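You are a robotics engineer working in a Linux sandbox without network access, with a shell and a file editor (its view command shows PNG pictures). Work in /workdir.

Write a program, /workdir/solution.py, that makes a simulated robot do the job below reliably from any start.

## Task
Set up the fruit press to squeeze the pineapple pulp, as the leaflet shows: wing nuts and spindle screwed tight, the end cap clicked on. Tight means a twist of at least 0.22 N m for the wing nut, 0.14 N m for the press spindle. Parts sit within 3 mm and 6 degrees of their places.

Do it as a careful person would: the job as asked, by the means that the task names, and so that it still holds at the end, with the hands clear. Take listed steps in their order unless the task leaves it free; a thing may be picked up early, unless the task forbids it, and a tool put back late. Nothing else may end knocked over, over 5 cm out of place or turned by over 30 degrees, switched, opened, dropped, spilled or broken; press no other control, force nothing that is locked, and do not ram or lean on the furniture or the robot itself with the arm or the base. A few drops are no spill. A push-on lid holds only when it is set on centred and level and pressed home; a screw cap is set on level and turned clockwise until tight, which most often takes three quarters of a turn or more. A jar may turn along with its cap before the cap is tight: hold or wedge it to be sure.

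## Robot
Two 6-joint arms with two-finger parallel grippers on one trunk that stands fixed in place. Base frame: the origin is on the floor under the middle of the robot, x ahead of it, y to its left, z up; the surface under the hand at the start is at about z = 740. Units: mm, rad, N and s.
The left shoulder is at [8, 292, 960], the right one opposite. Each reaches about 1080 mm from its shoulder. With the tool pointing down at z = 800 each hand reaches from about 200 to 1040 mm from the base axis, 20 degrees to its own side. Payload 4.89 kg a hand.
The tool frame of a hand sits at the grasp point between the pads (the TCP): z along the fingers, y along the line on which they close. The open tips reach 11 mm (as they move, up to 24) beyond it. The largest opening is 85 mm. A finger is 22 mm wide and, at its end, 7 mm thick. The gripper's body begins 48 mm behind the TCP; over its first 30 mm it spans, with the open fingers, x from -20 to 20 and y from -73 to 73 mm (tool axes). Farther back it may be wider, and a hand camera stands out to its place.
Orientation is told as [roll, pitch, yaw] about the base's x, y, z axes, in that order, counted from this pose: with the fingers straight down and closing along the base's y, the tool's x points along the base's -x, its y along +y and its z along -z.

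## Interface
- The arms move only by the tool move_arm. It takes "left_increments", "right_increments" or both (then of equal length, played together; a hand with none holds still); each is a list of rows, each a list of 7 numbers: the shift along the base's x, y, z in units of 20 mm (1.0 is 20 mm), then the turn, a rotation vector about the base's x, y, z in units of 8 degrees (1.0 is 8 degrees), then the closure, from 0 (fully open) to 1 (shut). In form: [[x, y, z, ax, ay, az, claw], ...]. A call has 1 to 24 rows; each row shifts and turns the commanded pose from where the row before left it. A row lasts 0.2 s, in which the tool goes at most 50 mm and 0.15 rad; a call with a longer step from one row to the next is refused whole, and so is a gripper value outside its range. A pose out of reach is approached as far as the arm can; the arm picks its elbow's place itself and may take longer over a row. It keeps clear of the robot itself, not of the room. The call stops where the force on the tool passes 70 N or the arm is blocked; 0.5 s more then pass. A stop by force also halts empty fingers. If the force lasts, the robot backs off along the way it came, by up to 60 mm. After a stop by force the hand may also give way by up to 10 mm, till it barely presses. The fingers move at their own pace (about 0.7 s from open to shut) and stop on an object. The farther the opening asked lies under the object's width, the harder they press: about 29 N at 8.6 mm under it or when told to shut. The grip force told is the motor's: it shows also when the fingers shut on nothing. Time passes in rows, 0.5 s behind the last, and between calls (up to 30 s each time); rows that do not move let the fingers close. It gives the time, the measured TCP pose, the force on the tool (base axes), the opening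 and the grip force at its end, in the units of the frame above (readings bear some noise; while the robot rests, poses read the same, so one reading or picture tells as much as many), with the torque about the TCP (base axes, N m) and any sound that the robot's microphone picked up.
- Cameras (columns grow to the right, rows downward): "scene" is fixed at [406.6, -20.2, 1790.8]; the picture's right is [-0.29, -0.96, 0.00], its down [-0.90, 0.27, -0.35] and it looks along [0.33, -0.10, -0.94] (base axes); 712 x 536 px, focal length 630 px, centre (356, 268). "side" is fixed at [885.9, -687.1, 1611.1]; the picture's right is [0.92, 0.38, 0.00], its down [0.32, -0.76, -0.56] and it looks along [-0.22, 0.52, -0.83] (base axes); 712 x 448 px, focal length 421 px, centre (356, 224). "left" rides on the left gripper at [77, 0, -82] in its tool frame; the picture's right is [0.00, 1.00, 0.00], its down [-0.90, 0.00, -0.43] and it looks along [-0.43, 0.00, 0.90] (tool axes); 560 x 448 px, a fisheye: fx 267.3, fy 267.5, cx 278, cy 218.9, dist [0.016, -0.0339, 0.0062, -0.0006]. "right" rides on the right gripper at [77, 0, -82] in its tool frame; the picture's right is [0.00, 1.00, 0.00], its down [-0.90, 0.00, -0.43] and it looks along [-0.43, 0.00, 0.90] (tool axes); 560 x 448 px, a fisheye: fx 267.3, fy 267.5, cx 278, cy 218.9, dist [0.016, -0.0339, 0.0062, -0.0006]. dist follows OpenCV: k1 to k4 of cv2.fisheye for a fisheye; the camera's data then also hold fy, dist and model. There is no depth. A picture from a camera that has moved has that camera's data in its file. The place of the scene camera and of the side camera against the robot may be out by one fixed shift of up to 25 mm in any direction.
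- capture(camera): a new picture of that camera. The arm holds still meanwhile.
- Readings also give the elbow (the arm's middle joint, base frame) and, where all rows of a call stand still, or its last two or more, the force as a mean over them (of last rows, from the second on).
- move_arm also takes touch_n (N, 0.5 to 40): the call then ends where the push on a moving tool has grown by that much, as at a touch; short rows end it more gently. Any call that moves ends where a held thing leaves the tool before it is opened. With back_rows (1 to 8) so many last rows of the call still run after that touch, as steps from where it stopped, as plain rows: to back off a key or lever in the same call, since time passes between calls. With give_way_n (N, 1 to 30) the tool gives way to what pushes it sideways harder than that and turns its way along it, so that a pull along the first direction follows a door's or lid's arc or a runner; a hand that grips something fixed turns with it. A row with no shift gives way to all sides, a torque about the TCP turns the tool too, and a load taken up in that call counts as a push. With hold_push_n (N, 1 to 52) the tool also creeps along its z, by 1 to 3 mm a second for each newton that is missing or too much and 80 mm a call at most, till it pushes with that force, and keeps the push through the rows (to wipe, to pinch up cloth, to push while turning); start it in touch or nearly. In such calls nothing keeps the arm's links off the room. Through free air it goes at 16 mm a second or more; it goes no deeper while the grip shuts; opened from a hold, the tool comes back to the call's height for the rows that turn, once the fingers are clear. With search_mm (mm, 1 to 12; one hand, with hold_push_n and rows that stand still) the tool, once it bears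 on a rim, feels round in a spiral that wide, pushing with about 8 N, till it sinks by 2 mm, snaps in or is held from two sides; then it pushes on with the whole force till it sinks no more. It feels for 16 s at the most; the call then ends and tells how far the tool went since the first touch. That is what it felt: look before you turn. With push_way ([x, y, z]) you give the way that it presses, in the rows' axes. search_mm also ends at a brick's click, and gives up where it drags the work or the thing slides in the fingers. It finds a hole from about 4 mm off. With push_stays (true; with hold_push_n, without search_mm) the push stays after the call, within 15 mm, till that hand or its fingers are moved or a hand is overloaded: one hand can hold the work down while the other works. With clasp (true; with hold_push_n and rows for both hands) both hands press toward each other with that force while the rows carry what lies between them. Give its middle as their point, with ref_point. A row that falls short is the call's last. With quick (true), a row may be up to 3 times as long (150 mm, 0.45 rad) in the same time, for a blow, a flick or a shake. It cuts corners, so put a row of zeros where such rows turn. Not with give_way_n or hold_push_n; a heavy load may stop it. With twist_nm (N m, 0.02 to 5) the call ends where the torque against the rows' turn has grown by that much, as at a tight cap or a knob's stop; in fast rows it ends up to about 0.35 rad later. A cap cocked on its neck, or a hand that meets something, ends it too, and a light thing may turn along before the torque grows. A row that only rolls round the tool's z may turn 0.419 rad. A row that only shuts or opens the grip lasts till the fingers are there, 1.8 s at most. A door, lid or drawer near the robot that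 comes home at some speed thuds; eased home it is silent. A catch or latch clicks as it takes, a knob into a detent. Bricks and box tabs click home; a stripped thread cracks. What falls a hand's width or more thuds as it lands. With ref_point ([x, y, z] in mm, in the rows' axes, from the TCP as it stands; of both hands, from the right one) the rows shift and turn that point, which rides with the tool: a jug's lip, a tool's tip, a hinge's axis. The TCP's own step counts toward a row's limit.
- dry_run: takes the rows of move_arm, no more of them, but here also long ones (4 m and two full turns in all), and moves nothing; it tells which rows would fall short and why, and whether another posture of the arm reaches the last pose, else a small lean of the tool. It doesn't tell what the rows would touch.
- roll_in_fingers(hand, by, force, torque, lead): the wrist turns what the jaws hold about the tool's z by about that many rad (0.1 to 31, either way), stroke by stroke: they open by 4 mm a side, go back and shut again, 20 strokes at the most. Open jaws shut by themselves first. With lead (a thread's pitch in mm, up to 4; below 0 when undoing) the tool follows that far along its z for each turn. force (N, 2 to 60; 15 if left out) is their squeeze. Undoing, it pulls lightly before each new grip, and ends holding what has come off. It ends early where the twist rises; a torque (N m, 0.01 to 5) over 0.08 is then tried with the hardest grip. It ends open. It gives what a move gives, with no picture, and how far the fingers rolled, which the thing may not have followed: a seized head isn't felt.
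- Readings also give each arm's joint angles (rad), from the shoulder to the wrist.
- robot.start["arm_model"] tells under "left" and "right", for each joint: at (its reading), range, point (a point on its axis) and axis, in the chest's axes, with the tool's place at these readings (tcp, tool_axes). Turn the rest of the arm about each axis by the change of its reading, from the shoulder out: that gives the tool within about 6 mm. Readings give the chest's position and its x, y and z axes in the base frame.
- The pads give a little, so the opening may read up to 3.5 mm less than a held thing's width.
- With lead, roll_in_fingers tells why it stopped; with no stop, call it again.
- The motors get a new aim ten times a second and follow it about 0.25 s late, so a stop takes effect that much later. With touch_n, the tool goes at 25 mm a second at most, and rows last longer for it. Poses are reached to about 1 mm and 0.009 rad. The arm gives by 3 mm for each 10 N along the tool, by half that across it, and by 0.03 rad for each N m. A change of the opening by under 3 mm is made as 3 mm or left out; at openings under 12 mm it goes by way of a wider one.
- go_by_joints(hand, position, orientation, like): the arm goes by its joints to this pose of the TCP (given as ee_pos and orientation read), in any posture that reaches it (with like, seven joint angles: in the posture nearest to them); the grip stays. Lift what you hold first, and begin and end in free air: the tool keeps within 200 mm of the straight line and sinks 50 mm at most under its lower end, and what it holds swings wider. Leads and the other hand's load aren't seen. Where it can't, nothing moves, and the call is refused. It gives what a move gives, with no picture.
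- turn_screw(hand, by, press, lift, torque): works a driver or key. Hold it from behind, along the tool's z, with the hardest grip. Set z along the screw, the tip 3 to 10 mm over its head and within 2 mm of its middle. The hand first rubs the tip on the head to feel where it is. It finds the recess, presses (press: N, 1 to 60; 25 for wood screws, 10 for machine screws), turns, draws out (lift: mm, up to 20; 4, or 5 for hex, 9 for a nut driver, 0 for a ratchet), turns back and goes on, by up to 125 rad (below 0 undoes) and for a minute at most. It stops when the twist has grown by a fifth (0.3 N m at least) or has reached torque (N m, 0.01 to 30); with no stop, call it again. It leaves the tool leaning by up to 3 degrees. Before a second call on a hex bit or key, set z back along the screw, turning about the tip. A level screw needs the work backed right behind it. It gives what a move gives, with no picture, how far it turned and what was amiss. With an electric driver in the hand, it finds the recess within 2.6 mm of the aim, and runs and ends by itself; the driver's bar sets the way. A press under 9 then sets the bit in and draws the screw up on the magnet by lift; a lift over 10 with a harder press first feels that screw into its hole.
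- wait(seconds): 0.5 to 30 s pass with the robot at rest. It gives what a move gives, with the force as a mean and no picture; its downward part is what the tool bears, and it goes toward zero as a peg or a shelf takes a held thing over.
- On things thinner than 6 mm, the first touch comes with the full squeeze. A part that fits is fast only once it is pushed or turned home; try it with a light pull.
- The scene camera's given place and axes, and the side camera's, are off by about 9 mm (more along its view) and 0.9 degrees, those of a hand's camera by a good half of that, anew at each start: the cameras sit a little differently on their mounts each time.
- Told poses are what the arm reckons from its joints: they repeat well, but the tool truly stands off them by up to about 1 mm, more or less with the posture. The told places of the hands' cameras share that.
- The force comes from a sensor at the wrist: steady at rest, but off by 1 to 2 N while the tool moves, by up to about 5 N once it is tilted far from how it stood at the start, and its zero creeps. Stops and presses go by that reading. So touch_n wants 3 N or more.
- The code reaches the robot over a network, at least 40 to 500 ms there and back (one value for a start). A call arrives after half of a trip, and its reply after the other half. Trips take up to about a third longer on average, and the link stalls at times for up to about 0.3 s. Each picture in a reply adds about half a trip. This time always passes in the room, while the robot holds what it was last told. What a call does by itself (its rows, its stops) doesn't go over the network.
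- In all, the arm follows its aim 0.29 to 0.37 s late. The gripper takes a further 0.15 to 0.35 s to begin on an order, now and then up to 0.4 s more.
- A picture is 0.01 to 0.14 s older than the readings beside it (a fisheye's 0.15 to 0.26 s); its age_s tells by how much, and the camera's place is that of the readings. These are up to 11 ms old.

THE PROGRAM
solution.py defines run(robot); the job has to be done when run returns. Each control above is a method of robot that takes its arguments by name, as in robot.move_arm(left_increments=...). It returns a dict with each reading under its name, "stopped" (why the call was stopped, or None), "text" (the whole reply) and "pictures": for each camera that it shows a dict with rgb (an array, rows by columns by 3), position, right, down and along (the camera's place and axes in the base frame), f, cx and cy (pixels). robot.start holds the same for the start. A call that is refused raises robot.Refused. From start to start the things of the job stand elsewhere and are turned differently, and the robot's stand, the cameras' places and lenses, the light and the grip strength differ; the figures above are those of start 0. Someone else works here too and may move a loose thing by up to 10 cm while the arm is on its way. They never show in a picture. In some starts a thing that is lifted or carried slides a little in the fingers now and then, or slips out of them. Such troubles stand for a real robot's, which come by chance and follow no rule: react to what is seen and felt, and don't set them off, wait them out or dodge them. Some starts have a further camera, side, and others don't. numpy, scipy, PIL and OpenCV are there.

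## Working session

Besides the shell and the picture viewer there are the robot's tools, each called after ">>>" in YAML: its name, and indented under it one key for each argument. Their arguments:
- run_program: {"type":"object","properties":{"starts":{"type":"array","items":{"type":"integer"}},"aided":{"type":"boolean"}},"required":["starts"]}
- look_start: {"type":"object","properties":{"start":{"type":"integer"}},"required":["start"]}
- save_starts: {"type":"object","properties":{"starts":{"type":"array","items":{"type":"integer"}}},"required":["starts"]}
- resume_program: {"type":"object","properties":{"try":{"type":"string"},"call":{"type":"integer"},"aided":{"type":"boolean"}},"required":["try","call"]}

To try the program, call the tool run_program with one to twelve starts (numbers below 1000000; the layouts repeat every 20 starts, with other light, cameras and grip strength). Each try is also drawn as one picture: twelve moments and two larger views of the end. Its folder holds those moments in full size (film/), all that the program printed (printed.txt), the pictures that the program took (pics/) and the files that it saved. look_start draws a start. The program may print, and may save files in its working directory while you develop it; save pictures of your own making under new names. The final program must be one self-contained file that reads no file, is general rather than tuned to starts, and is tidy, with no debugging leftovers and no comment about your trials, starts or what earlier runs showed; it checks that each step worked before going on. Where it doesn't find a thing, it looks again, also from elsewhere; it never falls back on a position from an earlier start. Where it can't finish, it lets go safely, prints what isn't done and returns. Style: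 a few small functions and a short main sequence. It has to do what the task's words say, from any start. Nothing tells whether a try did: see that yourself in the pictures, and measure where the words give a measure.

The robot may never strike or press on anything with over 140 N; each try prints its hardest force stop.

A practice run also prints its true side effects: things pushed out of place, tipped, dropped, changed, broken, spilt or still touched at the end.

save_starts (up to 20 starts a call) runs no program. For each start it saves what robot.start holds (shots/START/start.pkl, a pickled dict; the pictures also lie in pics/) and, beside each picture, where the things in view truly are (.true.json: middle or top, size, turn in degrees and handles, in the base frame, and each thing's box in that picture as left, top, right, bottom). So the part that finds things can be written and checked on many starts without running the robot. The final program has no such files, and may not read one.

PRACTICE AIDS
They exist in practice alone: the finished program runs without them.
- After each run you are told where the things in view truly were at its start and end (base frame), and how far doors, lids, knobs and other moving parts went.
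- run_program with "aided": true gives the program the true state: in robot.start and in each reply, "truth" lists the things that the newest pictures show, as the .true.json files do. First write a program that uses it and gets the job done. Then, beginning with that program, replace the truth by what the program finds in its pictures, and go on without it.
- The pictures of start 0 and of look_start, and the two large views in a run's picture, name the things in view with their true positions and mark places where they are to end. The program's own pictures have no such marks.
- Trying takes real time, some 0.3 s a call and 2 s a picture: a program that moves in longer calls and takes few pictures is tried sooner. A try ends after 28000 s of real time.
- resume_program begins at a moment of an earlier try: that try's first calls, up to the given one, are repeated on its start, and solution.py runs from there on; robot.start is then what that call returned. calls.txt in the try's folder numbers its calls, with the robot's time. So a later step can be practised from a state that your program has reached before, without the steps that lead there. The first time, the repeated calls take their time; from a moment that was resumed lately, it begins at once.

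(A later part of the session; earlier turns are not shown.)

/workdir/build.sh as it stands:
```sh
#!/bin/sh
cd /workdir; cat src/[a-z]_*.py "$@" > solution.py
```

```bash
cd /workdir && cat src/g_steps.py
```

```text
# ---------------------------------------------------------------- doing a step

def hover(bench, step, thing, seat):
    """Brings a hand over the thing. Gives the hand, its pose on the thing, and the thing's final yaw."""
    hand, on_part, yaw = choose_grasp(bench.hands, step, thing.q, seat, bench.blocks(thing))
    hand.asked = step.part.grip.gap
    goal = hand.unwound(compose(thing.q, on_part))
    bench.travel(hand, hand.raised(goal, goal[2] + 58))
    return hand, on_part, yaw


def pinpoint(bench, hand, thing):
    """Measures the thing from close by."""
    q = locate([bench.look(hand)], thing.part, thing.q, 8, 6, least=0.48)
    if q is None:
        thing.lost = True
        raise Setback(f"the {thing.part.name} is not where it was")
    thing.q = q
    if np.linalg.norm((q - thing.home)[:3]) < 5:
        thing.home = q


def pick(bench, hand, thing, on_part):
    """Takes hold of the thing and lifts it."""
    grip, goal = thing.part.grip, hand.unwound(compose(thing.q, on_part))
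    across = axes(goal)[:, 1]
    up = pose(*(0, 0, 1) - across[2] * across)
    thing.lost = True
    hand.go(goal + 34 * up)
    hand.move(goal, step=5, touch_n=6)
    if hand.pose[2] > goal[2] + 3.5:
        raise Setback(f"the fingers met something on the way to the {thing.part.name}")
    width = hand.grip(max(0, grip.width - grip.squeeze))
    hold = inverse(on_part)
    hold[[0, 2]] = compose(inverse(hand.pose), thing.q)[[0, 2]]
    hand.take(thing, hold)
    share = measure_hold(hand, bench.look(hand))
    if abs(width - grip.width) > min(4, grip.width - 1.2) or thing.part in (PAN, BAR) and share < 0.42:
        hand.load = None
        hand.grip(grip.gap)
        raise Setback(f"the fingers missed the {thing.part.name}")
    thing.lost = False
    hand.move(goal + 12 * up, goal + 45 * up, step=12, rest=0)


def measure_hold(hand, view):
    """Sees whether the load has shifted in the fingers, and masks it out of the view. Tells how clear it is."""
    part = hand.load.part
    on_pads = compose(pose(z=fingertip(part.grip.width) - 8), hand.hold)
    edges, pads = moved(part.edges, on_pads), compose(view.q, pose(z=8 - fingertip(part.grip.width)))
    _, unmoved = refine([view], edges, pads, np.array(part.grip.play) / 18, (2, 1.5))
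    q, share = explore([view], edges, pads, part.grip.play)
    if share > 0.55 and (part is PAN or share > unmoved + 0.15 and np.linalg.norm((q - pads)[:3]) > 1.5):
        hand.hold = compose(inverse(view.q), compose(q, on_pads))
    at = compose(view.q, hand.hold)
    x, y, a, b, r, top = part.blocks[0]
    rim = ring(1, 0)[:, :3]
    foot = np.sign(rim) * (a, b, 0) + rim * r + (x, y, 0)
    view.hide(carried(at, np.vstack([foot, foot + (0, 0, top)])))
    view.hide(view.outline(moved(part.edges, at)))
    return share


def seating(bench, hand, step, yaw):
    """The hand's pose that seats its load, turned as near to yaw as the seat allows."""
    seat, period = bench.seat(step), step.part.period
    turn = yaw if step.any_yaw else seat[5] + period * round((yaw - seat[5]) / period)
    return hand.unwound(compose(np.r_[seat[:5], turn], inverse(hand.hold)))


def sight(bench, hand, step, yaw):
    """Measures the frame with the camera of the loaded hand, from about where that hand is to work."""
    views = []
    for x, y in ((30, 45), (30, -45), (80, 0), (-20, 0)):
        views.append(bench.look_from(hand, hand.unwound(compose(seating(bench, hand, step, yaw), pose(x, y)))))
        hand.check_load()
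        measure_hold(hand, views[-1])
        if len(views) > 1 and bench.remeasure(views, step.support):
            return
    raise Setback("the frame is not clear to see")


def aim(bench, hand, step, yaw):
    """Brings the load over its seat, till it is seen to hang there. Gives the hand's pose that seats it."""
    goal = seating(bench, hand, step, yaw)
    for _ in range(3):
        bench.travel(hand, hand.raised(goal, goal[2] + step.lead + 20))
        hand.check_load()
        measure_hold(hand, bench.look(hand))
        before, goal = goal, seating(bench, hand, step, yaw)
        if np.linalg.norm(goal - before) < 2.5:
            break
    return goal


def lower(hand, goal, step, search=4):
    """Lets the load down till it sits, or till it meets its thread. Tells whether it got there."""
    hand.go(goal + pose(z=step.lead + 12), step=6)
    hand.move(goal - pose(z=9), step=3, touch_n=4)
    if hand.pose[2] > goal[2] + step.thread + step.short:
        hand.play([], rest=3, hold_push_n=8, search_mm=search, push_way=DOWN)
    return hand.pose[2] < goal[2] + step.thread + max(step.short, min(7, step.lead - step.thread - 8))


def twist(hand, axis):
    """Torque on the tool about the upright line through axis."""
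    return hand.read("moment")[2] + np.cross(hand.pose[:3] - axis[:3], hand.read("ft_force"))[2] / 1000


def turn_about(hand, q, angle, sink=0.0, **options):
    """Turns the hand, which is at about q, round the axis of its load."""
    rows = max(1, int(np.ceil(abs(angle) / (8 if leans(q) else 20))))
    axis = compose(q, hand.hold)
    return hand.play([swung(q, axis, angle * i / rows) - pose(z=sink * i / rows) for i in range(rows + 1)], **options)


def turn_down(hand, step, q, angle, **options):
    """One stroke down the thread, from the pose q. Tells whether the part got tight in it."""
    axis = compose(q, hand.hold)
    idle, end = twist(hand, axis), hand.pose[5] - angle
    while (left := hand.pose[5] - end) > 6:
        here = swung(q, axis, left - angle)
        if not turn_about(hand, here, -left, step.pitch * left / 360, twist_nm=0.45 * step.torque, **options):
            break
        for count in range(12):
            turn_about(hand, here, -2.5, rest=2)
            if twist(hand, axis) - idle > step.torque:
                return True
            if count >= 5 and twist(hand, axis) - idle < 0.25 * step.torque or hand.pose[5] < end - 14:
                break
    return False


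def screw(hand, step, goal, on_part):
    """Turns the load down its thread, stroke by stroke, till it is tight at the end of it."""
    thing, grip, angle = hand.unload(), step.part.grip, stroke(step, goal)
    q, seat, left = goal, compose(goal, hand.hold), step.thread
    for count in range(int((step.thread / step.pitch + 4) * 360 / angle)):
        start = hand.pose
        tight = turn_down(hand, step, q, angle, **({} if count else dict(hold_push_n=4, push_way=DOWN)))
        end = hand.pose
        hand.grip(2 * step.part.size + 16)
        left = max(0, left - step.pitch * (start[5] - end[5]) / 360)
        if tight and left < step.thread / 2:
            return
        back = start[5] - end[5] if tight else angle
        x, y, z = compose(start, hand.hold)[:3] / 2 + compose(end, hand.hold)[:3] / 2
        axis = pose(x, y, np.clip(z, seat[2], seat[2] + left), yaw=end[5] + back - on_part[5])
        q, hand.hold = hand.unwound(compose(axis, on_part)), inverse(on_part)
        turn_about(hand, swung(q, axis, -back), back)
        hand.move(q, rest=0)
        if hand.grip(grip.width - grip.squeeze) < grip.width - 5:
            thing.lost = True
            raise Setback(f"the {step.part.name} has come off its thread")
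    hand.grip(2 * step.part.size + 16)
    raise Trouble(f"the {step.part.name} does not get tight")


def press(hand, goal):
    """Presses the cap home with the shut fingertips, till it snaps."""
    top = compose(goal, hand.hold)[:3] + (0, 0, CAP.blocks[0][5])
    corner = np.array([-9 * np.sign(goal[4]) * leans(goal), 0, -fingertip(0)])
    over = goal + pose(*top - carried(goal, corner))
    hand.go(over + pose(z=14))
    hand.grip(0)
    hand.move(over - pose(z=6), step=2, touch_n=4)
    for force in (20, 35, 52):
        if "snap" not in hand.heard:
            hand.play([], rest=15, hold_push_n=force, push_way=DOWN)
    hand.back_off(20)
    hand.grip(CAP.grip.gap)
    if "snap" not in hand.heard:
        raise Setback("the cap did not click")


def placed(step, q, seat):
    """Whether a part at q sits in its seat."""
    return np.linalg.norm((q - seat)[:3]) < 2.5 and (step.part.period == 0 or abs(wrap(q[5] - seat[5], step.part.period)) < 4)


def confirm(bench, hand, step, thing):
    """Looks from two or three places whether the thing sits where it belongs."""
    views = [bench.look(hand)]
    for x, y in ((70, 30), (0, -60)):
        views.append(bench.look_from(hand, hand.unwound(compose(views[0].q, pose(x, y)))))
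        bench.remeasure(views, step.support)
        q = locate(views, step.part, np.r_[bench.seat(step)[:5], thing.q[5]], 10, 8, least=0.4)
        if q is not None:
            thing.q = q
            if placed(step, q, bench.seat(step)):
                return
    raise Setback(f"the {step.part.name} is not seen in its place")


def insert(bench, hand, step, yaw):
    """Brings the load into its seat, or onto its thread. Gives the hand's pose that seats it."""
    for search in (4, 7, 10):
        if step.part is not GLASS:      # which is kept low, as it would not survive a fall
            sight(bench, hand, step, yaw)
        goal = aim(bench, hand, step, yaw)
        if lower(hand, goal, step, search):
            return goal
        hand.back_off(step.lead + 10)
    raise Setback(f"the {step.part.name} does not go into its place")


def way_home(thing):
    """A fallen nut cannot be turned all the way up: it is set down at a slant from which it tips upright."""
    slant = pose(z=5, roll=33) * (thing.part is FALLEN_NUT)
    return Step(thing.part, None, thing.home + slant, 40 if thing.part is SPINDLE else 8, short=10)


def put_back(bench, hand):
    """Sets the load down upright where it came from."""
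    thing, step = hand.load, way_home(hand.load)
    _, yaw = min(seat_options(hand, inverse(hand.hold), step, step.seat, bench.blocks(thing)))
    goal = hand.unwound(compose(np.r_[step.seat[:5], yaw], inverse(hand.hold)))
    bench.travel(hand, hand.raised(goal, goal[2] + step.lead + 20))
    hand.check_load()
    lower(hand, goal, step, search=10)
    hand.release()
    thing.q = thing.home
    hand.back_off(55)


def recover(bench, step, thing):
    """Finds a lost thing, and puts it back if it cannot be fitted from where it lies."""
    bench.seek(thing, bench.seat(step) + pose(z=step.thread))
    if leans(thing.q) or thing.part is WASHER and thing.q[2] < thing.home[2] - 2:
        back = way_home(thing)
        hand, on_part, _ = hover(bench, back, thing, back.seat)
        pick(bench, hand, thing, on_part)
        put_back(bench, hand)


def fit(bench, step, thing):
    """One try at a step."""
    if thing.lost:
        recover(bench, step, thing)
    hand, on_part, yaw = hover(bench, step, thing, bench.seat(step))
    pinpoint(bench, hand, thing)
    if step.part is not CAP and not step.thread and placed(step, thing.q, bench.seat(step)):
        return
    pick(bench, hand, thing, on_part)
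    goal = insert(bench, hand, step, yaw)
    if step.thread:
        screw(hand, step, goal, on_part)
        hand.back_off(55)
        thing.q[:3] = bench.seat(step)[:3]
        return
    hand.release()
    if step.part is CAP:
        press(hand, goal)
    hand.back_off(55)
    confirm(bench, hand, step, thing)


def let_go(bench):
    """Puts back what a hand still holds, or else sets it down on the spot, and draws the hands up."""
    for hand in bench.hands:
        with suppress(Setback):
            if hand.load:
                put_back(bench, hand)
        with suppress(Setback):
            if hand.load:
                hand.move(np.r_[hand.pose[:2], TABLE, hand.pose[3:]], step=5, touch_n=5)
                hand.release()
        hand.back_off(max(0, bench.headroom(hand) - hand.pose[2]))
        hand.grip(85)


def do_step(bench, step):
    thing = bench.first(step.part, False)
    for _ in range(7):
        try:
            fit(bench, step, thing)
            thing.fitted = True
            return
        except Setback as why:
            print(f"Setback: {why}.")
            let_go(bench)
    raise Trouble(f"the {step.part.name} could not be fitted")


def run(robot):
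    bench, todo = Bench(robot), list(STEPS)
    try:
        bench.survey()
        while todo:
            do_step(bench, todo[0])
            print(f"The {todo.pop(0).part.name} is in place.")
    except (Trouble, robot.Refused) as why:
        print(f"Stopped: {why}. Not done: {', '.join(step.part.name for step in todo)}.")
        let_go(bench)
    for hand in bench.hands:
        with suppress(Trouble):
            bench.park(hand)
```

```bash
cd /workdir && ./build.sh dev/x_log.py dev/x_nut.py && python3 -c "import solution" && cat dev/x_log.py && cat dev/s.sh dev/m.sh
```

```text
# ================= development logging
import pickle,traceback,builtins,os
_LOG=open('log.txt','w');_ST=dict(n=0,truth=[],t=0,pic=0,bench=None)
def log(*a): builtins.print(*a,file=_LOG,flush=True)
def _f(q,n=1): return '['+' '.join(f'{v:.{n}f}' for v in np.atleast_1d(q))+']'
_TN={'frame':'press frame','glass':'juice glass','pan':'juice pan','sleeve':'perforated sleeve','pulp':'pineapple pulp bundle','piston':'wooden piston','crossbar':'crossbar','washer':'thick washer','wheel':'hand wheel','wing nut':'wing nut','spindle':'press spindle','cap':'end cap','board':'parts board','saucer':'small saucer','block':'spindle block'}
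def _true(part,q):
    T=[t for t in _ST['truth'] if t['name']==_TN[part.name]]
    if not T: return ''
    t=min(T,key=lambda t:apart(np.array(t['centre']),q));p=pose(*t['centre'][:2],t['foot_top_z'][0],yaw=t['yaw'])
    p=compose(p,pose(y=33 if part is FRAME else 16 if part is PAN else 0))
    return f" TRUE{_f(p[[0,1,2,5]])} top{t['foot_top_z'][1]} tilt{t['tilt']}"
class _Robot:
    def __init__(s,r): s.r=r;s.start=r.start;s.Refused=r.Refused
    def capture(s,**k):
        r=s.r.capture(**k);_ST['n']+=1;_ST['truth']=r.get('truth',[]);_ST['pic']=_ST['n'];log(f"#{_ST['n']} capture {k['camera']}");return r
    def move_arm(s,**k):
        r=s.r.move_arm(**k);_ST['n']+=1;n='left' if 'left_increments' in k else 'right';rows=np.array(k[n+'_increments']);_ST['t']=r['t']
        extra=[l.replace('the commanded pose now lies on the row\'s line, as far along as the tool got','') for l in r['text'].split('\n') if not l.startswith(('left','right','chest','t:'))]
        log(f"#{_ST['n']} t{r['t']} {n[0].upper()} {len(rows)}r d{_f(rows[:,:3].sum(0)*20)} a{_f(rows[:,3:6].sum(0)*8)}",*[f'{a}={b if np.ndim(b) else round(b,2)}' for a,b in k.items() if 'incr' not in a and a!='push_way'],f"-> {_f(r[n+'_ee_pos'])}{_f(np.degrees(r[n+'_orientation']))} F{_f(r[n+'_ft_force'])} M{_f(r[n+'_moment'],2)} w{r[n+'_opening']} g{r[n+'_finger_force']}",*extra)
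        if 'left the tool' in r['text'] and '_drops' not in globals():
            s.r.wait(seconds=3);_ST['n']+=1;s.capture(camera='scene')
            for t in _ST['truth']: log('   DROPTRUTH',t['name'],t['centre'],t['foot_top_z'],'tilt',t['tilt'],'yaw',t['yaw'])
        return r
def _draw(v,E,name,label):
    uv=v.project(v.outline(E));c=np.clip(np.round((uv.min(0)+uv.max(0))/2),50,500);half=float(np.clip(np.ptp(uv,axis=0).max()/2+14,45,230));z=200/half
    rgb=v.picture['rgb'][...,::-1].copy();rgb[v.free==0]=rgb[v.free==0]//4*3+np.uint8([50,0,0])
    M=np.array([[z,0,200-z*c[0]],[0,z,200-z*c[1]]]);im=cv2.warpAffine(rgb,M,(400,400),flags=cv2.INTER_CUBIC)
    uv=uv[trace(v,E,1.5)[2]]
    for p in np.clip(uv@M[:,:2].T+M[:,2],-999,999): cv2.circle(im,tuple(int(x) for x in np.round(p*8)),7,(255,0,255),-1,cv2.LINE_AA,3)
    cv2.putText(im,label,(2,14),0,.5,(255,255,0),1,cv2.LINE_AA);cv2.imwrite(name,im)
_refine=refine
def refine(views,edges,q,leeway,*a):
    r=_refine(views,edges,q,leeway,*a)
    if tuple(leeway[:3])==(1,1,0): log(f'   support {_f(r[0][[0,1,2,5]])} moved{_f(r[0][:2]-q[:2])} {r[1]:.2f}')
    _ST.setdefault('shares',[]).append(round(float(r[1]),2));_ST['last']=r;return r
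_locate=locate
def locate(views,part,near,spread,*a,**k):
    _ST['shares']=[];q=_locate(views,part,near,spread,*a,**k)
    log(f"   locate {part.name} in {len(views)} spread {spread} shares {_f(_ST['shares'],2)}",'NONE' if q is None else f'{_f(q[[0,1,2,5]])} moved{_f(np.r_[q[:2]-near[:2],wrap(q[5]-near[5])]) if np.max(spread)<200 else ""}',_true(part,near if q is None else q) if len(views)<4 else '')
    if len(views)<=2: _draw(views[-1],moved(part.edges,near if q is None else q),f"o_{_ST['pic']:03d}_{part.name[:4]}.jpg",f"{_ST['pic']} {part.name} {_ST['shares']}")
    return q
_cands=Bench.candidates
def _bc(s,views,thing,seat,near,spread):
    import time;t0=time.time();r=_cands(s,views,thing,seat,near,spread);P=thing.part
    log(f'   candidates {P.name} spread {spread} {time.time()-t0:.0f}s',*[f'{m:.2f}/{sh:.2f}{_f(compose(q,P.middle)[:3],0)}t{tilt(q):.0f}' for m,q,sh in r[:4]],_true(P,r[0][1] if r else near))
    if r and np.max(spread)<50: _draw(views[0],moved(P.edges,r[0][1]),f"o_{_ST['pic']:03d}_cand.jpg",f"{_ST['pic']} {P.name} {r[0][2]:.2f} t{tilt(r[0][1]):.0f}")
    return r
Bench.candidates=_bc
_look=Bench.look
def _blook(s,hand):
    v=_look(s,hand)
    pickle.dump(dict(part=hand.load and hand.load.part.name,hold=hand.hold,q=v.q,w=float(hand.read('opening')),arm=hand.name,mount=hand.mount,pic={k:x for k,x in v.picture.items() if k!='rgb'},png=cv2.imencode('.png',v.picture['rgb'])[1],truth=_ST['truth'],things=[(t.part.name,t.q,t.fitted,t.lost) for t in s.things]),open(f"{'h' if hand.load else 'e'}_{_ST['pic']:03d}.pkl",'wb'))
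    return v
Bench.look=_blook
_mh=measure_hold
def measure_hold(hand,view,*a):
    h=hand.hold.copy();free=view.free.copy();part=hand.load.part;_ST['shares']=[];share=_mh(hand,view,*a)
    at=compose(view.q,hand.hold);d=np.r_[hand.hold[:3]-h[:3],wrap(hand.hold[3:]-h[3:])]
    log(f"   hold {part.name} share {share:.2f} stay {_ST['shares'][0]:.2f} {_f(hand.hold)}",f"change {_f(d)}" if abs(d).max()>0 else '',f"at{_f(at)}",_true(part,at))
    free,view.free=view.free,free;_draw(view,moved(part.edges,at),f"o_{_ST['pic']:03d}_held.jpg",f"{_ST['pic']} held {share:.2f}");view.free=free
    return share
_cg=choose_grasp
def choose_grasp(*a):
    r=_cg(*a);log(f"== {a[1].part.name} at {_f(a[2],0)}:",r and f"{r[0].name} grasp{_f(r[1])} yaw {r[2]:.0f}");return r
_lower=lower
def lower(hand,goal,step,*a,**k):
    log(f"   lower {step.part.name} goal{_f(goal)}");r=_lower(hand,goal,step,*a,**k);log(f"   lowered {step.part.name} {r} off{_f(hand.pose-goal)}");return r
_cal=calibrate
def calibrate(hand,*a):
    r=_cal(hand,*a);log(f'   mount {hand.name} {_f(hand.mount,2)} frame{_f(r)}');return r
_binit=Bench.__init__
def _init(s,r): _binit(s,r);_ST['bench']=s
Bench.__init__=_init
def print(*a):
    log('PRINT',*a)
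    if 'is in place' not in a[0]: builtins.print(f"t{_ST['t']} #{_ST['n']}",*a)
_run=run
def run(robot):
    try: _run(_Robot(robot))
    except Exception: log(traceback.format_exc());builtins.print(traceback.format_exc()[-600:])
#!/bin/sh
# compact log: s.sh RUN [from-line-pattern]
grep -v -E '^#[0-9]+ (t|capture)|in 1[0-9] spread|^   lower ' runs/$1/log.txt | sed -e 's/ in 1 spread / /' -e 's/ shares / /' -e 's/   locate/ L/' -e 's/ top[0-9.]* tilt/ t/' -e 's/ 740.0//g' -e 's/-0\.0\b/0/g' -e 's/\b0\.0\b/0/g'
#!/bin/sh
# compact move log: m.sh RUN 'pattern' N [occurrence]
awk -v p="$2" -v n="$3" -v k="${4:-1}" '$0~p{c++; if(c==k) on=n} on>0{print; on--}' runs/$1/log.txt | sed -e 's/stopped in row \([0-9]*\) ([a-z]* hand): the \([a-z]*\).*/STOP\1 \2/' -e 's/-0\.0\b/0/g' -e 's/\b0\.0\b/0/g' -e 's/ t[0-9.]* [LR] / /' -e 's/ d\[0 0 0\]//' -e 's/ a\[0 0 0\]//' -e 's/ -> //' | cut -c1-200
```

>>> run_program:
  starts: [0,3,5,9,12,17]
  aided: true

```text
start 0: the program ran to its end; ended at 2597 s after 608 calls; force stops 0; side effects: none; picture: runs/024_start0/film.png
truly, at the start (base frame, mm): press frame middle [684.0, -99.0, 858.0], turned -84.0 degrees; juice glass middle [500.0, -140.0, 765.0], turned -139.0 degrees; juice pan middle [939.0, 59.0, 753.0], turned 106.0 degrees; perforated sleeve middle [922.0, 236.0, 775.0], turned -169.0 degrees; pineapple pulp bundle middle [653.0, 175.0, 763.0], turned -93.0 degrees; wooden piston middle [670.0, 306.0, 763.0], turned 176.0 degrees; crossbar middle [656.0, -380.0, 752.0], turned -99.0 degrees; thick washer middle [533.0, -286.0, 758.0], turned -84.0 degrees; thick washer middle [538.0, -335.0, 758.0], turned -84.0 degrees; hand wheel middle [805.0, -484.0, 748.0], turned 174.0 degrees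; wing nut middle [543.0, -390.0, 758.0], turned 6.0 degrees; wing nut middle [548.0, -440.0, 758.0], turned 6.0 degrees; press spindle middle [775.0, -323.0, 801.0], turned -113.0 degrees; end cap middle [553.0, -487.0, 757.0], turned -84.0 degrees; parts board middle [543.0, -385.0, 748.0], turned -84.0 degrees; small saucer middle [653.0, 175.0, 748.0], turned -93.0 degrees
truly, at the end (base frame, mm): press frame middle [684.0, -99.0, 858.0], turned -84.0 degrees; juice glass middle [500.0, -140.0, 765.0], turned -139.0 degrees; juice pan middle [939.0, 59.0, 753.0], turned 106.0 degrees; perforated sleeve middle [922.0, 236.0, 775.0], turned -169.0 degrees; pineapple pulp bundle middle [653.0, 175.0, 763.0], turned -93.0 degrees; wooden piston middle [670.0, 306.0, 763.0], turned 176.0 degrees; crossbar middle [656.0, -380.0, 752.0], turned -99.0 degrees; thick washer middle [536.0, -281.0, 758.0], turned -84.0 degrees; thick washer middle [541.0, -330.0, 758.0], turned -84.0 degrees; hand wheel middle [805.0, -484.0, 748.0], turned 174.0 degrees; wing nut middle [566.0, -403.0, 757.0], turned 12.0 degrees; wing nut middle [578.0, -453.0, 756.0], turned 3.0 degrees; press spindle middle [775.0, -323.0, 801.0], turned -113.0 degrees; end cap middle [555.0, -482.0, 757.0], turned -84.0 degrees; parts board middle [546.0, -380.0, 748.0], turned -84.0 degrees; cracker tray middle [615.0, 665.0, 761.0], turned -90.0 degrees
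RESULT  tilt90 None ['the fingers missed the wing nut', 'the fingers missed the wing nut', 'the fingers missed the wing nut']
RESULT  tilt90 None ['the wing nut cannot be reached as it lies']
RESULT  tilt90 None ['the fingers missed the wing nut', 'the fingers missed the wing nut', 'the fingers missed the wing nut']

start 3: the program ran to its end; ended at 1185 s after 294 calls; force stops 0; side effects: none; picture: runs/024_start3/film.png
truly, at the start (base frame, mm): press frame middle [647.0, -149.0, 858.0], turned 102.0 degrees; juice glass middle [469.0, -266.0, 765.0], turned 69.0 degrees; juice pan middle [701.0, 83.0, 753.0], turned -103.0 degrees; perforated sleeve middle [756.0, 239.0, 775.0], turned -55.0 degrees; pineapple pulp bundle middle [491.0, 98.0, 763.0], turned -91.0 degrees; wooden piston middle [637.0, 248.0, 763.0], turned -78.0 degrees; crossbar middle [618.0, -441.0, 752.0], turned -94.0 degrees; thick washer middle [505.0, -355.0, 758.0], turned -88.0 degrees; thick washer middle [506.0, -405.0, 758.0], turned -88.0 degrees; hand wheel middle [730.0, -533.0, 748.0], turned 130.0 degrees; wing nut middle [508.0, -460.0, 758.0], turned 2.0 degrees; wing nut middle [509.0, -510.0, 758.0], turned 2.0 degrees; press spindle middle [717.0, -364.0, 801.0], turned -76.0 degrees; end cap middle [511.0, -557.0, 757.0], turned -88.0 degrees; parts board middle [508.0, -455.0, 748.0], turned -88.0 degrees; small saucer middle [491.0, 98.0, 748.0], turned -91.0 degrees
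truly, at the end (base frame, mm): press frame middle [647.0, -149.0, 858.0], turned 102.0 degrees; juice glass middle [469.0, -266.0, 765.0], turned 69.0 degrees; juice pan middle [701.0, 83.0, 753.0], turned -103.0 degrees; perforated sleeve middle [756.0, 239.0, 775.0], turned -55.0 degrees; pineapple pulp bundle middle [491.0, 98.0, 763.0], turned -91.0 degrees; wooden piston middle [637.0, 248.0, 763.0], turned -78.0 degrees; crossbar middle [619.0, -441.0, 752.0], turned -94.0 degrees; thick washer middle [505.0, -355.0, 758.0], turned -88.0 degrees; thick washer middle [507.0, -405.0, 758.0], turned -88.0 degrees; hand wheel middle [730.0, -533.0, 748.0], turned 130.0 degrees; wing nut middle [508.0, -463.0, 758.0], turned 168.0 degrees; wing nut middle [574.0, -516.0, 748.0], turned 18.0 degrees; press spindle middle [717.0, -364.0, 801.0], turned -76.0 degrees; end cap middle [511.0, -557.0, 757.0], turned -88.0 degrees; parts board middle [508.0, -455.0, 748.0], turned -88.0 degrees; cracker tray middle [565.0, 615.0, 761.0], turned -90.0 degrees
RESULT  tilt90 ok tilt0 ['the fingers missed the wing nut', 'the fingers missed the wing nut']
RESULT tilt125 None ['the fingers met something on the way to the wing nut', 'the fingers met something on the way to the wing nut', 'the fingers met something on the way to the wing nut']
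RESULT 0 tilt0 ok tilt0 []

start 5: the program ran to its end; ended at 1242 s after 313 calls; force stops 0; side effects: none; picture: runs/024_start5/film.png
truly, at the start (base frame, mm): press frame middle [721.0, -99.0, 858.0], turned -94.0 degrees; juice glass middle [680.0, 103.0, 765.0], turned 58.0 degrees; juice pan middle [823.0, 129.0, 753.0], turned -94.0 degrees; perforated sleeve middle [779.0, 277.0, 775.0], turned 111.0 degrees; pineapple pulp bundle middle [622.0, 217.0, 763.0], turned -84.0 degrees; wooden piston middle [568.0, 83.0, 763.0], turned 62.0 degrees; crossbar middle [709.0, -362.0, 752.0], turned -75.0 degrees; thick washer middle [576.0, -293.0, 758.0], turned -92.0 degrees; thick washer middle [574.0, -343.0, 758.0], turned -92.0 degrees; hand wheel middle [839.0, -429.0, 748.0], turned 97.0 degrees; wing nut middle [572.0, -398.0, 758.0], turned -2.0 degrees; wing nut middle [570.0, -448.0, 758.0], turned -2.0 degrees; press spindle middle [841.0, -285.0, 801.0], turned -71.0 degrees; end cap middle [568.0, -495.0, 757.0], turned -92.0 degrees; small saucer middle [622.0, 217.0, 748.0], turned -84.0 degrees; parts board middle [572.0, -393.0, 748.0], turned -92.0 degrees
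truly, at the end (base frame, mm): press frame middle [721.0, -99.0, 858.0], turned -94.0 degrees; juice glass middle [680.0, 103.0, 765.0], turned 58.0 degrees; juice pan middle [823.0, 129.0, 753.0], turned -94.0 degrees; perforated sleeve middle [779.0, 277.0, 775.0], turned 111.0 degrees; pineapple pulp bundle middle [622.0, 217.0, 763.0], turned -84.0 degrees; wooden piston middle [568.0, 83.0, 763.0], turned 62.0 degrees; crossbar middle [709.0, -362.0, 752.0], turned -75.0 degrees; thick washer middle [577.0, -292.0, 758.0], turned -92.0 degrees; thick washer middle [575.0, -342.0, 758.0], turned -92.0 degrees; hand wheel middle [839.0, -429.0, 748.0], turned 97.0 degrees; wing nut middle [577.0, -411.0, 757.0], turned 19.0 degrees; wing nut middle [580.0, -471.0, 757.0], turned -22.0 degrees; press spindle middle [841.0, -285.0, 801.0], turned -71.0 degrees; end cap middle [569.0, -494.0, 757.0], turned -92.0 degrees; parts board middle [574.0, -393.0, 748.0], turned -92.0 degrees; cracker tray middle [665.0, 665.0, 761.0], turned -90.0 degrees
RESULT  tilt90 None ['the fingers missed the wing nut', 'the fingers missed the wing nut', 'the fingers missed the wing nut']
RESULT 0 tilt0 ok tilt0 []
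RESULT  tilt90 None ['the fingers missed the wing nut', 'the fingers missed the wing nut', 'the fingers missed the wing nut']

start 9: the program ran to its end; ended at 1186 s after 308 calls; force stops 0; side effects: none; picture: runs/024_start9/film.png
truly, at the start (base frame, mm): press frame middle [812.0, -89.0, 858.0], turned -107.0 degrees; juice glass middle [589.0, 104.0, 765.0], turned 60.0 degrees; juice pan middle [893.0, 158.0, 753.0], turned -87.0 degrees; perforated sleeve middle [878.0, 291.0, 775.0], turned 84.0 degrees; pineapple pulp bundle middle [631.0, 214.0, 763.0], turned -92.0 degrees; wooden piston middle [732.0, 333.0, 763.0], turned -109.0 degrees; crossbar middle [778.0, -362.0, 752.0], turned -77.0 degrees; thick washer middle [638.0, -295.0, 758.0], turned -96.0 degrees; thick washer middle [633.0, -345.0, 758.0], turned -96.0 degrees; hand wheel middle [903.0, -533.0, 748.0], turned 53.0 degrees; wing nut middle [627.0, -400.0, 758.0], turned -6.0 degrees; wing nut middle [622.0, -450.0, 758.0], turned -6.0 degrees; press spindle middle [890.0, -284.0, 801.0], turned -96.0 degrees; end cap middle [617.0, -496.0, 757.0], turned -96.0 degrees; parts board middle [628.0, -395.0, 748.0], turned -96.0 degrees; small saucer middle [631.0, 214.0, 748.0], turned -92.0 degrees
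truly, at the end (base frame, mm): press frame middle [812.0, -89.0, 858.0], turned -107.0 degrees; juice glass middle [589.0, 104.0, 765.0], turned 60.0 degrees; juice pan middle [893.0, 158.0, 753.0], turned -87.0 degrees; perforated sleeve middle [878.0, 291.0, 775.0], turned 84.0 degrees; pineapple pulp bundle middle [631.0, 214.0, 763.0], turned -92.0 degrees; wooden piston middle [732.0, 333.0, 763.0], turned -109.0 degrees; crossbar middle [726.0, -377.0, 752.0], turned -77.0 degrees; thick washer middle [638.0, -296.0, 758.0], turned -96.0 degrees; thick washer middle [633.0, -345.0, 758.0], turned -96.0 degrees; hand wheel middle [903.0, -533.0, 748.0], turned 53.0 degrees; wing nut middle [644.0, -385.0, 757.0], turned -9.0 degrees; wing nut middle [629.0, -448.0, 757.0], turned -178.0 degrees; press spindle middle [890.0, -284.0, 801.0], turned -96.0 degrees; end cap middle [618.0, -496.0, 757.0], turned -96.0 degrees; parts board middle [628.0, -395.0, 748.0], turned -96.0 degrees
RESULT  tilt90 None ['the fingers missed the wing nut', 'the fingers missed the wing nut', 'the fingers missed the wing nut']
RESULT  tilt90 None ['the fingers missed the wing nut', 'the fingers missed the wing nut', 'the fingers missed the wing nut']

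start 12: the program ran to its end; ended at 1358 s after 339 calls; force stops 0; side effects: none; picture: runs/024_start12/film.png
truly, at the start (base frame, mm): press frame middle [721.0, -104.0, 858.0], turned -85.0 degrees; juice glass middle [524.0, -63.0, 765.0], turned -27.0 degrees; juice pan middle [809.0, 114.0, 753.0], turned -81.0 degrees; perforated sleeve middle [781.0, 273.0, 775.0], turned -169.0 degrees; pineapple pulp bundle middle [579.0, 152.0, 763.0], turned -58.0 degrees; wooden piston middle [599.0, 293.0, 763.0], turned -67.0 degrees; crossbar middle [654.0, -445.0, 752.0], turned 77.0 degrees; thick washer middle [499.0, -256.0, 758.0], turned -90.0 degrees; thick washer middle [499.0, -306.0, 758.0], turned -90.0 degrees; hand wheel middle [792.0, -445.0, 748.0], turned -163.0 degrees; wing nut middle [499.0, -361.0, 758.0], turned 0.0 degrees; wing nut middle [499.0, -411.0, 758.0], turned 0.0 degrees; press spindle middle [794.0, -304.0, 801.0], turned -88.0 degrees; end cap middle [499.0, -458.0, 757.0], turned -90.0 degrees; small saucer middle [579.0, 152.0, 748.0], turned -58.0 degrees; parts board middle [499.0, -356.0, 748.0], turned -90.0 degrees
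truly, at the end (base frame, mm): press frame middle [721.0, -104.0, 858.0], turned -85.0 degrees; juice glass middle [524.0, -63.0, 765.0], turned -27.0 degrees; juice pan middle [809.0, 114.0, 753.0], turned -81.0 degrees; perforated sleeve middle [781.0, 273.0, 775.0], turned -169.0 degrees; pineapple pulp bundle middle [579.0, 152.0, 763.0], turned -58.0 degrees; wooden piston middle [599.0, 293.0, 763.0], turned -67.0 degrees; crossbar middle [654.0, -445.0, 752.0], turned 77.0 degrees; thick washer middle [500.0, -257.0, 758.0], turned -90.0 degrees; thick washer middle [500.0, -307.0, 758.0], turned -90.0 degrees; hand wheel middle [792.0, -445.0, 748.0], turned -163.0 degrees; wing nut middle [521.0, -356.0, 756.0], turned -175.0 degrees; wing nut middle [499.0, -419.0, 758.0], turned 175.0 degrees; press spindle middle [794.0, -304.0, 801.0], turned -88.0 degrees; end cap middle [500.0, -459.0, 757.0], turned -90.0 degrees; parts board middle [500.0, -357.0, 748.0], turned -90.0 degrees; cracker tray middle [615.0, 665.0, 761.0], turned -90.0 degrees
RESULT  tilt90 None ['the fingers missed the wing nut', 'the fingers missed the wing nut', 'the fingers missed the wing nut']
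RESULT tilt125 ok tilt0 []
RESULT  tilt90 ok tilt0 ['the fingers missed the wing nut', 'the fingers missed the wing nut']

start 17: the program ran to its end; ended at 1110 s after 292 calls; force stops 0; side effects: none; picture: runs/024_start17/film.png
truly, at the start (base frame, mm): press frame middle [645.0, -105.0, 858.0], turned -180.0 degrees; juice glass middle [574.0, 52.0, 765.0], turned 165.0 degrees; juice pan middle [717.0, 155.0, 753.0], turned 1.0 degrees; perforated sleeve middle [859.0, -57.0, 775.0], turned 3.0 degrees; pineapple pulp bundle middle [531.0, 190.0, 763.0], turned -90.0 degrees; wooden piston middle [662.0, 310.0, 763.0], turned -146.0 degrees; crossbar middle [651.0, -408.0, 752.0], turned -87.0 degrees; thick washer middle [511.0, -276.0, 758.0], turned -87.0 degrees; thick washer middle [514.0, -326.0, 758.0], turned -87.0 degrees; hand wheel middle [760.0, -442.0, 748.0], turned -73.0 degrees; wing nut middle [517.0, -381.0, 758.0], turned 3.0 degrees; wing nut middle [520.0, -431.0, 758.0], turned 3.0 degrees; press spindle middle [741.0, -280.0, 801.0], turned -94.0 degrees; end cap middle [523.0, -478.0, 757.0], turned -87.0 degrees; small saucer middle [531.0, 190.0, 748.0], turned -90.0 degrees; parts board middle [517.0, -376.0, 748.0], turned -87.0 degrees
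truly, at the end (base frame, mm): press frame middle [645.0, -105.0, 858.0], turned -180.0 degrees; juice glass middle [574.0, 52.0, 765.0], turned 165.0 degrees; juice pan middle [717.0, 155.0, 753.0], turned 1.0 degrees; perforated sleeve middle [859.0, -57.0, 775.0], turned 3.0 degrees; pineapple pulp bundle middle [531.0, 190.0, 763.0], turned -90.0 degrees; wooden piston middle [662.0, 310.0, 763.0], turned -146.0 degrees; crossbar middle [651.0, -408.0, 752.0], turned -87.0 degrees; thick washer middle [510.0, -276.0, 758.0], turned -88.0 degrees; thick washer middle [511.0, -326.0, 758.0], turned -88.0 degrees; hand wheel middle [760.0, -442.0, 748.0], turned -73.0 degrees; wing nut middle [539.0, -379.0, 756.0], turned 13.0 degrees; wing nut middle [524.0, -440.0, 758.0], turned -170.0 degrees; press spindle middle [741.0, -280.0, 801.0], turned -94.0 degrees; end cap middle [516.0, -478.0, 757.0], turned -88.0 degrees; parts board middle [513.0, -376.0, 748.0], turned -88.0 degrees; cracker tray middle [615.0, 665.0, 761.0], turned -90.0 degrees
RESULT  tilt90 None ['the fingers missed the wing nut', 'the fingers missed the wing nut', 'the fingers missed the wing nut']
RESULT tilt125 ok tilt0 []
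RESULT tilt125 ok tilt0 []
```

```bash
cd /workdir; sh dev/s.sh 024_start5 | sed -n '/SPOILED/,$p' | head -40 | cut -c1-260
```

```text
SPOILED wing nut  TRUE[574.0 -409.0 741.0 21.0] t90
   candidates wing nut spread 140 51s 0.97/0.58[574 -408 758]t103 0.85/0.52[564 -412 754]t97 0.78/0.54[596 -346 757]t19 0.75/0.46[589 -408 765]t81  TRUE[574.0 -409.0 741.0 21.0] t90
   candidates wing nut spread 22 24s 0.88/0.53[574 -409 757]t94 0.74/0.44[564 -411 749]t96 0.70/0.42[573 -416 756]t130 0.60/0.44[558 -414 750]t36  TRUE[574.0 -409.0 741.0 21.0] t90
== wing nut at [578 -419 757 94 17 -159]: right grasp[0 24.4 8.4 0 88.0 90.0] yaw -2
   hold wing nut share 0.26 stay 0.26 [7.5 0 -26.0 88.0 0 -90.0]  at[578.1 -418.9 757.6 94.2 16.9 -158.6]  TRUE[573.0 -411.0 741.0 23.0] t93
WHY the fingers missed the wing nut  TRUE[573.0 -411.0 741.0 23.0] t93
   candidates wing nut spread 140 22s 1.09/0.81[595 -348 749]t98 0.97/0.57[573 -411 758]t89 0.90/0.57[566 -416 751]t93 0.85/0.55[562 -413 749]t98  TRUE[573.0 -411.0 741.0 22.0] t90
   candidates wing nut spread 22 27s 0.84/0.55[594 -338 750]t82 0.83/0.55[594 -348 749]t98 0.80/0.56[594 -338 750]t82 0.76/0.51[593 -348 752]t96  TRUE[573.0 -411.0 741.0 22.0] t90
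   candidates wing nut spread 22 51s 0.87/0.52[573 -411 757]t91 0.75/0.45[563 -413 751]t91 0.68/0.40[566 -418 757]t94 0.60/0.39[560 -416 752]t27  TRUE[573.0 -411.0 741.0 22.0] t90
== wing nut at [577 -421 757 91 18 -158]: right grasp[0 24.7 8.4 0 88.0 90.0] yaw -2
   hold wing nut share 0.53 stay 0.48 [7.2 0 -25.4 88.0 0 -90.0]  at[577.0 -421.0 757.1 91.4 17.7 -157.8]  TRUE[573.0 -411.0 741.0 21.0] t91
WHY the fingers missed the wing nut  TRUE[573.0 -411.0 741.0 21.0] t91
   candidates wing nut spread 140 63s 0.96/0.57[573 -411 757]t88 0.74/0.41[597 -344 768]t0 0.74/0.47[595 -344 759]t14 0.73/0.41[598 -344 766]t0  TRUE[573.0 -411.0 741.0 21.0] t90
   candidates wing nut spread 22 42s 0.92/0.57[573 -411 757]t90 0.74/0.46[563 -413 748]t88 0.61/0.44[557 -416 751]t33 0.57/0.30[572 -404 757]t92  TRUE[573.0 -411.0 741.0 21.0] t90
== wing nut at [577 -421 757 90 19 -158]: right grasp[0 24.9 8.4 0 88.0 90.0] yaw -2
   hold wing nut share 0.23 stay 0.19 [7.0 0 -24.8 88.0 0 -90.0]  at[576.3 -421.1 757.1 90.1 18.6 -158.0]  TRUE[575.0 -411.0 741.0 19.0] t90
WHY the fingers missed the wing nut  TRUE[575.0 -411.0 741.0 19.0] t90
RESULT  tilt90 None ['the fingers missed the wing nut', 'the fingers missed the wing nut', 'the fingers missed the wing nut']
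TROUBLE the fingers met something on the way to the wing nut
SPOILED wing nut  TRUE[570.0 -448.0 748.0 -2.0] t0
   candidates wing nut spread 140 34s 1.02/0.59[569 -447 758]t0 0.96/0.60[569 -447 758]t2 0.95/0.52[570 -447 766]t0 0.94/0.60[569 -447 758]t3  TRUE[570.0 -448.0 748.0 -2.0] t0
   candidates wing nut spread 22 20s 1.07/0.65[569 -448 758]t0 1.02/0.66[569 -448 758]t0 1.00/0.66[569 -448 758]t0 0.97/0.65[569 -448 758]t0  TRUE[570.0 -448.0 748.0 -2.0] t0
== wing nut at [569 -448 748 0 0 -2]: right grasp[0 0 27.4 0 0 0] yaw 116
 L wing nut 8 [0.34 0.80] [569.4 -447.7 748.0 -2.2] moved[0.3 -0.2 0.1]  TRUE[570.0 -448.0 748.0 -2.0] t0
RESULT 0 tilt0 ok tilt0 []
   hold wing nut share 0.76 stay 0.76 [10.8 0 -25.6 -60.0 0 90.0]  at[570.2 -447.8 748.0 -0.1 -0.1 -2.3]  TRUE[570.0 -447.0 748.0 -3.0] t0
SPOILED wing nut  TRUE[565.0 -463.0 741.0 -16.0] t90
   candidates wing nut spread 140 36s 1.09/0.66[565 -463 760]t96 0.99/0.71[595 -349 756]t107 0.89/0.62[565 -462 756]t78 0.73/0.44[577 -461 746]t92  TRUE[565.0 -463.0 741.0 -16.0] t90
   candidates wing nut spread 22 56s 0.94/0.57[565 -463 756]t91 0.63/0.40[573 -466 758]t89 0.59/0.34[585 -469 757]t91 0.59/0.40[550 -457 764]t26  TRUE[565.0 -463.0 741.0 -16.0] t90
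== wing nut at [562 -473 757 91 -17 163]: right grasp[0 24.3 8.3 0 88.0 90.0] yaw 178
   hold wing nut share 0.25 stay 0.27 [7.4 0 -26.9 88.0 0 -90.0]  at[561.9 -473.4 756.7 91.1 -17.1 163.2]  TRUE[570.0 -465.0 741.0 -19.0] t91
WHY the fingers missed the wing nut  TRUE[570.0 -465.0 741.0 -19.0] t91
   candidates wing nut spread 140 39s 1.02/0.57[570 -466 760]t90 0.85/0.53[565 -457 756]t97 0.83/0.53[570 -464 759]t81 0.75/0.45[587 -472 756]t89  TRUE[570.0 -466.0 741.0 -18.0] t90
   candidates wing nut spread 22 56s 0.90/0.54[570 -466 756]t90 0.79/0.55[570 -466 756]t89 0.66/0.39[587 -473 749]t82 0.60/0.36[555 -463 766]t93  TRUE[570.0 -466.0 741.0 -18.0] t90
== wing nut at [566 -476 756 90 -17 162]: right grasp[0 24.3 8.3 0 88.0 90.0] yaw 178
   hold wing nut share 0.21 stay 0.22 [7.2 0 -26.8 88.0 0 -90.0]  at[567.1 -476.1 756.1 89.4 -16.8 161.4]  TRUE[576.0 -468.0 741.0 -24.0] t93
WHY the fingers missed the wing nut  TRUE[576.0 -468.0 741.0 -24.0] t93
   candidates wing nut spread 140 45s 1.08/0.59[576 -468 760]t91 0.77/0.45[588 -467 766]t89 0.73/0.43[590 -477 758]t90 0.72/0.43[589 -473 758]t0  TRUE[576.0 -468.0 741.0 -23.0] t90
   candidates wing nut spread 22 19s 0.96/0.55[576 -468 756]t89 0.69/0.41[592 -475 751]t86 0.66/0.39[585 -467 759]t97 0.59/0.35[561 -464 765]t90  TRUE[576.0 -468.0 741.0 -23.0] t90
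== wing nut at [572 -478 756 89 -17 158]: right grasp[0 24.2 8.3 0 88.0 90.0] yaw 178
```

```bash
cd /workdir && sh dev/m.sh 024_start5 '== wing nut' 14 1; echo; sh dev/m.sh 024_start9 '== wing nut' 14 1;  echo; sh dev/m.sh 024_start12 '== wing nut' 14 1
```

```text
== wing nut at [578 -419 757 94 17 -159]: right grasp[0 24.4 8.4 0 88.0 90.0] yaw -2
#68 24r d[-4.9 -3.1 206.1] a[9.1 4.2 -122.3][569.3 -410.9 1039.9][11.8 -4.0 -16.8] F[0.9 0.7 -0.2] M[-0.10 0.10 -0.01] w54.0 g0.0
#69 17r d[-2.2 -1.3 -201.8] a[2.3 -4.6 -53.2][567.1 -412.4 838.3][16.9 -6.0 -70.1] F[0.3 0.6 0.2] M[-0.04 0.04 -0.04] w54.0 g0.1
#70 2r d[-8.2 -3.2 -26.9] a[0.1 0.2 -0.2][559.0 -415.9 811.7][16.5 -5.6 -70.4] F[0.1 1.3 -0.1] M[-0.16 -0.01 -0.04] w54.0 g0.1
#71 8r d[8.6 3.7 -31.5] a[-0.2 -0.3 0.2] touch_n=6[567.5 -412.2 780.4][16.5 -6.1 -70.4] F[-0.1 0.7 -0.4] M[-0.07 -0.05 -0.03] w54.0 g0.1
#72 1r[567.6 -412.0 781.6][17.0 -6.0 -70.4] F[-0.6 1.5 3.4] M[-0.06 0.03 -0.05] w30.0 g0.0
#73 capture right
   hold wing nut share 0.26 stay 0.26 [7.5 0 -26.0 88.0 0 -90.0]  at[578.1 -418.9 757.6 94.2 16.9 -158.6]  TRUE[573.0 -411.0 741.0 23.0] top772.0 tilt93
#74 1r[567.4 -411.8 780.7][17.0 -6.0 -70.4] F[-0.1 0.7 -0.7] M[-0.06 -0.04 -0.03] w54.0 g0.1
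WHY the fingers missed the wing nut  TRUE[573.0 -411.0 741.0 23.0] top772.0 tilt93
#75 2r[429.8 480.3 1079.5][-0.1 -0.3 0.3] F[0.1 -0.4 0] M[0.06 0.01 -0.01] w85.2 g0.0
#76 1r[429.8 480.3 1079.5][-0.1 -0.3 0.3] F[0 -0.7 -0.1] M[0.10 0.00 0.00] w85.2 g0.1
#77 22r d[0 0 259.3][567.2 -411.6 1040.2][17.0 -6.0 -70.4] F[0.1 1.3 -1.3] M[-0.15 -0.06 -0.11] w54.0 g0.0
#78 1r[567.2 -411.6 1040.2][17.0 -6.0 -70.4] F[0.2 1.2 -1.1] M[-0.13 -0.04 -0.10] w84.8 g0.1

== wing nut at [644 -375 757 90 -19 -9]: right grasp[0 25.1 8.4 0 88.0 90.0] yaw -6
#68 23r d[-7.3 3.8 4.3] a[3.5 -18.3 -28.8][634.2 -381.9 837.9][-18.9 -1.3 81.6] F[-0.3 0 -0.1] M[0.02 -0.02 0.03] w54.4 g0.1
#69 2r d[-10.0 1.3 -26.9] a[0.4 0.1 0.1][624.4 -381.0 811.2][-19.0 -1.8 81.6] F[0.2 -0.8 0.3] M[0.11 0.07 0.05] w54.4 g0.0
#70 8r d[10.0 -1.2 -30.6] a[-0.1 0.2 0.1] touch_n=6[634.1 -382.5 780.4][-18.4 -1.8 81.6] F[-0.4 0 0.1] M[-0.01 -0.03 0.03] w54.4 g0.0
#71 1r[634.1 -382.5 780.4][-18.4 -1.8 81.6] F[-0.7 0 -0.1] M[-0.01 -0.07 0.03] w30.4 g0.0
#72 capture right
   hold wing nut share 0.30 stay 0.26 [7.8 0 -25.3 88.0 0 -90.0]  at[643.2 -375.2 756.7 89.9 -18.4 -9.0]  TRUE[643.0 -386.0 741.0 -8.0] top772.0 tilt90
#73 1r[634.1 -382.5 780.3][-18.4 -1.8 81.6] F[-0.6 0.4 -0.2] M[-0.06 -0.06 0.01] w54.4 g0.0
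WHY the fingers missed the wing nut  TRUE[643.0 -386.0 741.0 -8.0] top772.0 tilt90
#74 2r[429.3 479.0 1079.8][0.1 0 0.1] F[-0.5 0 -0.1] M[-0.02 -0.05 0.00] w85.2 g0.1
#75 1r[429.3 479.0 1079.8][0.1 0 0.1] F[-0.2 0 -0.2] M[-0.02 0.01 0.00] w85.2 g0.0
#76 22r d[0 0 259.7][634.4 -382.3 1040.6][-18.4 -1.8 81.6] F[-0.5 0.6 -0.4] M[-0.08 -0.04 -0.04] w54.4 g0.1
#77 1r[634.4 -382.3 1040.6][-18.4 -1.8 81.6] F[-0.4 0.8 -0.6] M[-0.12 -0.03 -0.04] w85.2 g0.0
#78 24r d[-5.7 -11.1 -0.5] a[10.0 -1.1 -186.8][629.5 -394.7 1040.5][-2.4 -0.1 -105.5] F[-1.0 0.1 0.4] M[0.00 -0.13 -0.02] w85.2 g0.1

== wing nut at [502 -366 757 93 -16 -168]: right grasp[0 24.0 8.3 0 88.0 90.0] yaw 0
#68 24r d[8.5 0.8 202.0] a[-4.1 -8.2 -125.2][501.8 -355.0 1039.4][-10.9 -3.0 -14.2] F[-0.4 -0.3 -0.4] M[0.03 -0.09 0.00] w53.9 g0.1
#69 18r d[4.3 0.4 -202.5] a[-4.6 2.7 -62.8][505.6 -354.2 837.4][-16.5 -4.6 -76.5] F[-1.5 -0.9 0] M[0.12 -0.23 -0.01] w53.9 g0.0
#70 2r d[9.9 0.7 -26.6] a[0.3 -0.1 -0.2][515.3 -353.6 810.8][-16.3 -4.1 -77.0] F[-1.5 -0.3 -0.2] M[0.03 -0.24 0.00] w53.9 g0.0
#71 8r d[-8.7 -1.9 -31.3] a[-0.3 0 0.3] touch_n=6[507.2 -355.6 779.4][-16.5 -4.6 -76.5] F[-1.0 -0.5 -0.1] M[0.07 -0.16 0.01] w53.9 g0.0
#72 1r[508.1 -355.4 782.2][-16.2 -4.5 -76.5] F[-1.7 -0.4 0.7] M[0.07 -0.22 -0.01] w29.9 g0.6 STOP1 held
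#73 capture right
   hold wing nut share 0.26 stay 0.26 [6.9 0 -27.3 88.0 0 -90.0]  at[502.8 -365.9 756.6 92.7 -16.2 -167.8]  TRUE[505.0 -356.0 741.0 -171.0] top772.0 tilt95
#74 1r[508.1 -355.4 782.2][-16.2 -4.5 -76.5] F[-1.2 -0.4 -0.6] M[0.04 -0.17 -0.02] w53.9 g0.0
WHY the fingers missed the wing nut  TRUE[505.0 -356.0 741.0 -171.0] top772.0 tilt95
#75 2r[430.5 479.3 1079.7][0.1 0 0] F[-0.6 -0.2 -0.5] M[0.04 -0.08 -0.01] w85.3 g0.0
#76 1r[430.5 479.3 1079.7][0.1 0 0] F[-0.5 0 -0.5] M[0.01 -0.06 -0.01] w85.3 g0.1
#77 22r d[0 0 257.8][508.3 -355.2 1039.6][-16.2 -4.5 -76.5] F[-1.3 -0.6 -0.6] M[0.04 -0.19 -0.03] w53.9 g0.2
#78 1r[508.3 -355.2 1039.5][-16.2 -4.5 -76.5] F[-1.4 -0.6 -0.6] M[0.05 -0.20 -0.02] w84.7 g0.1
```

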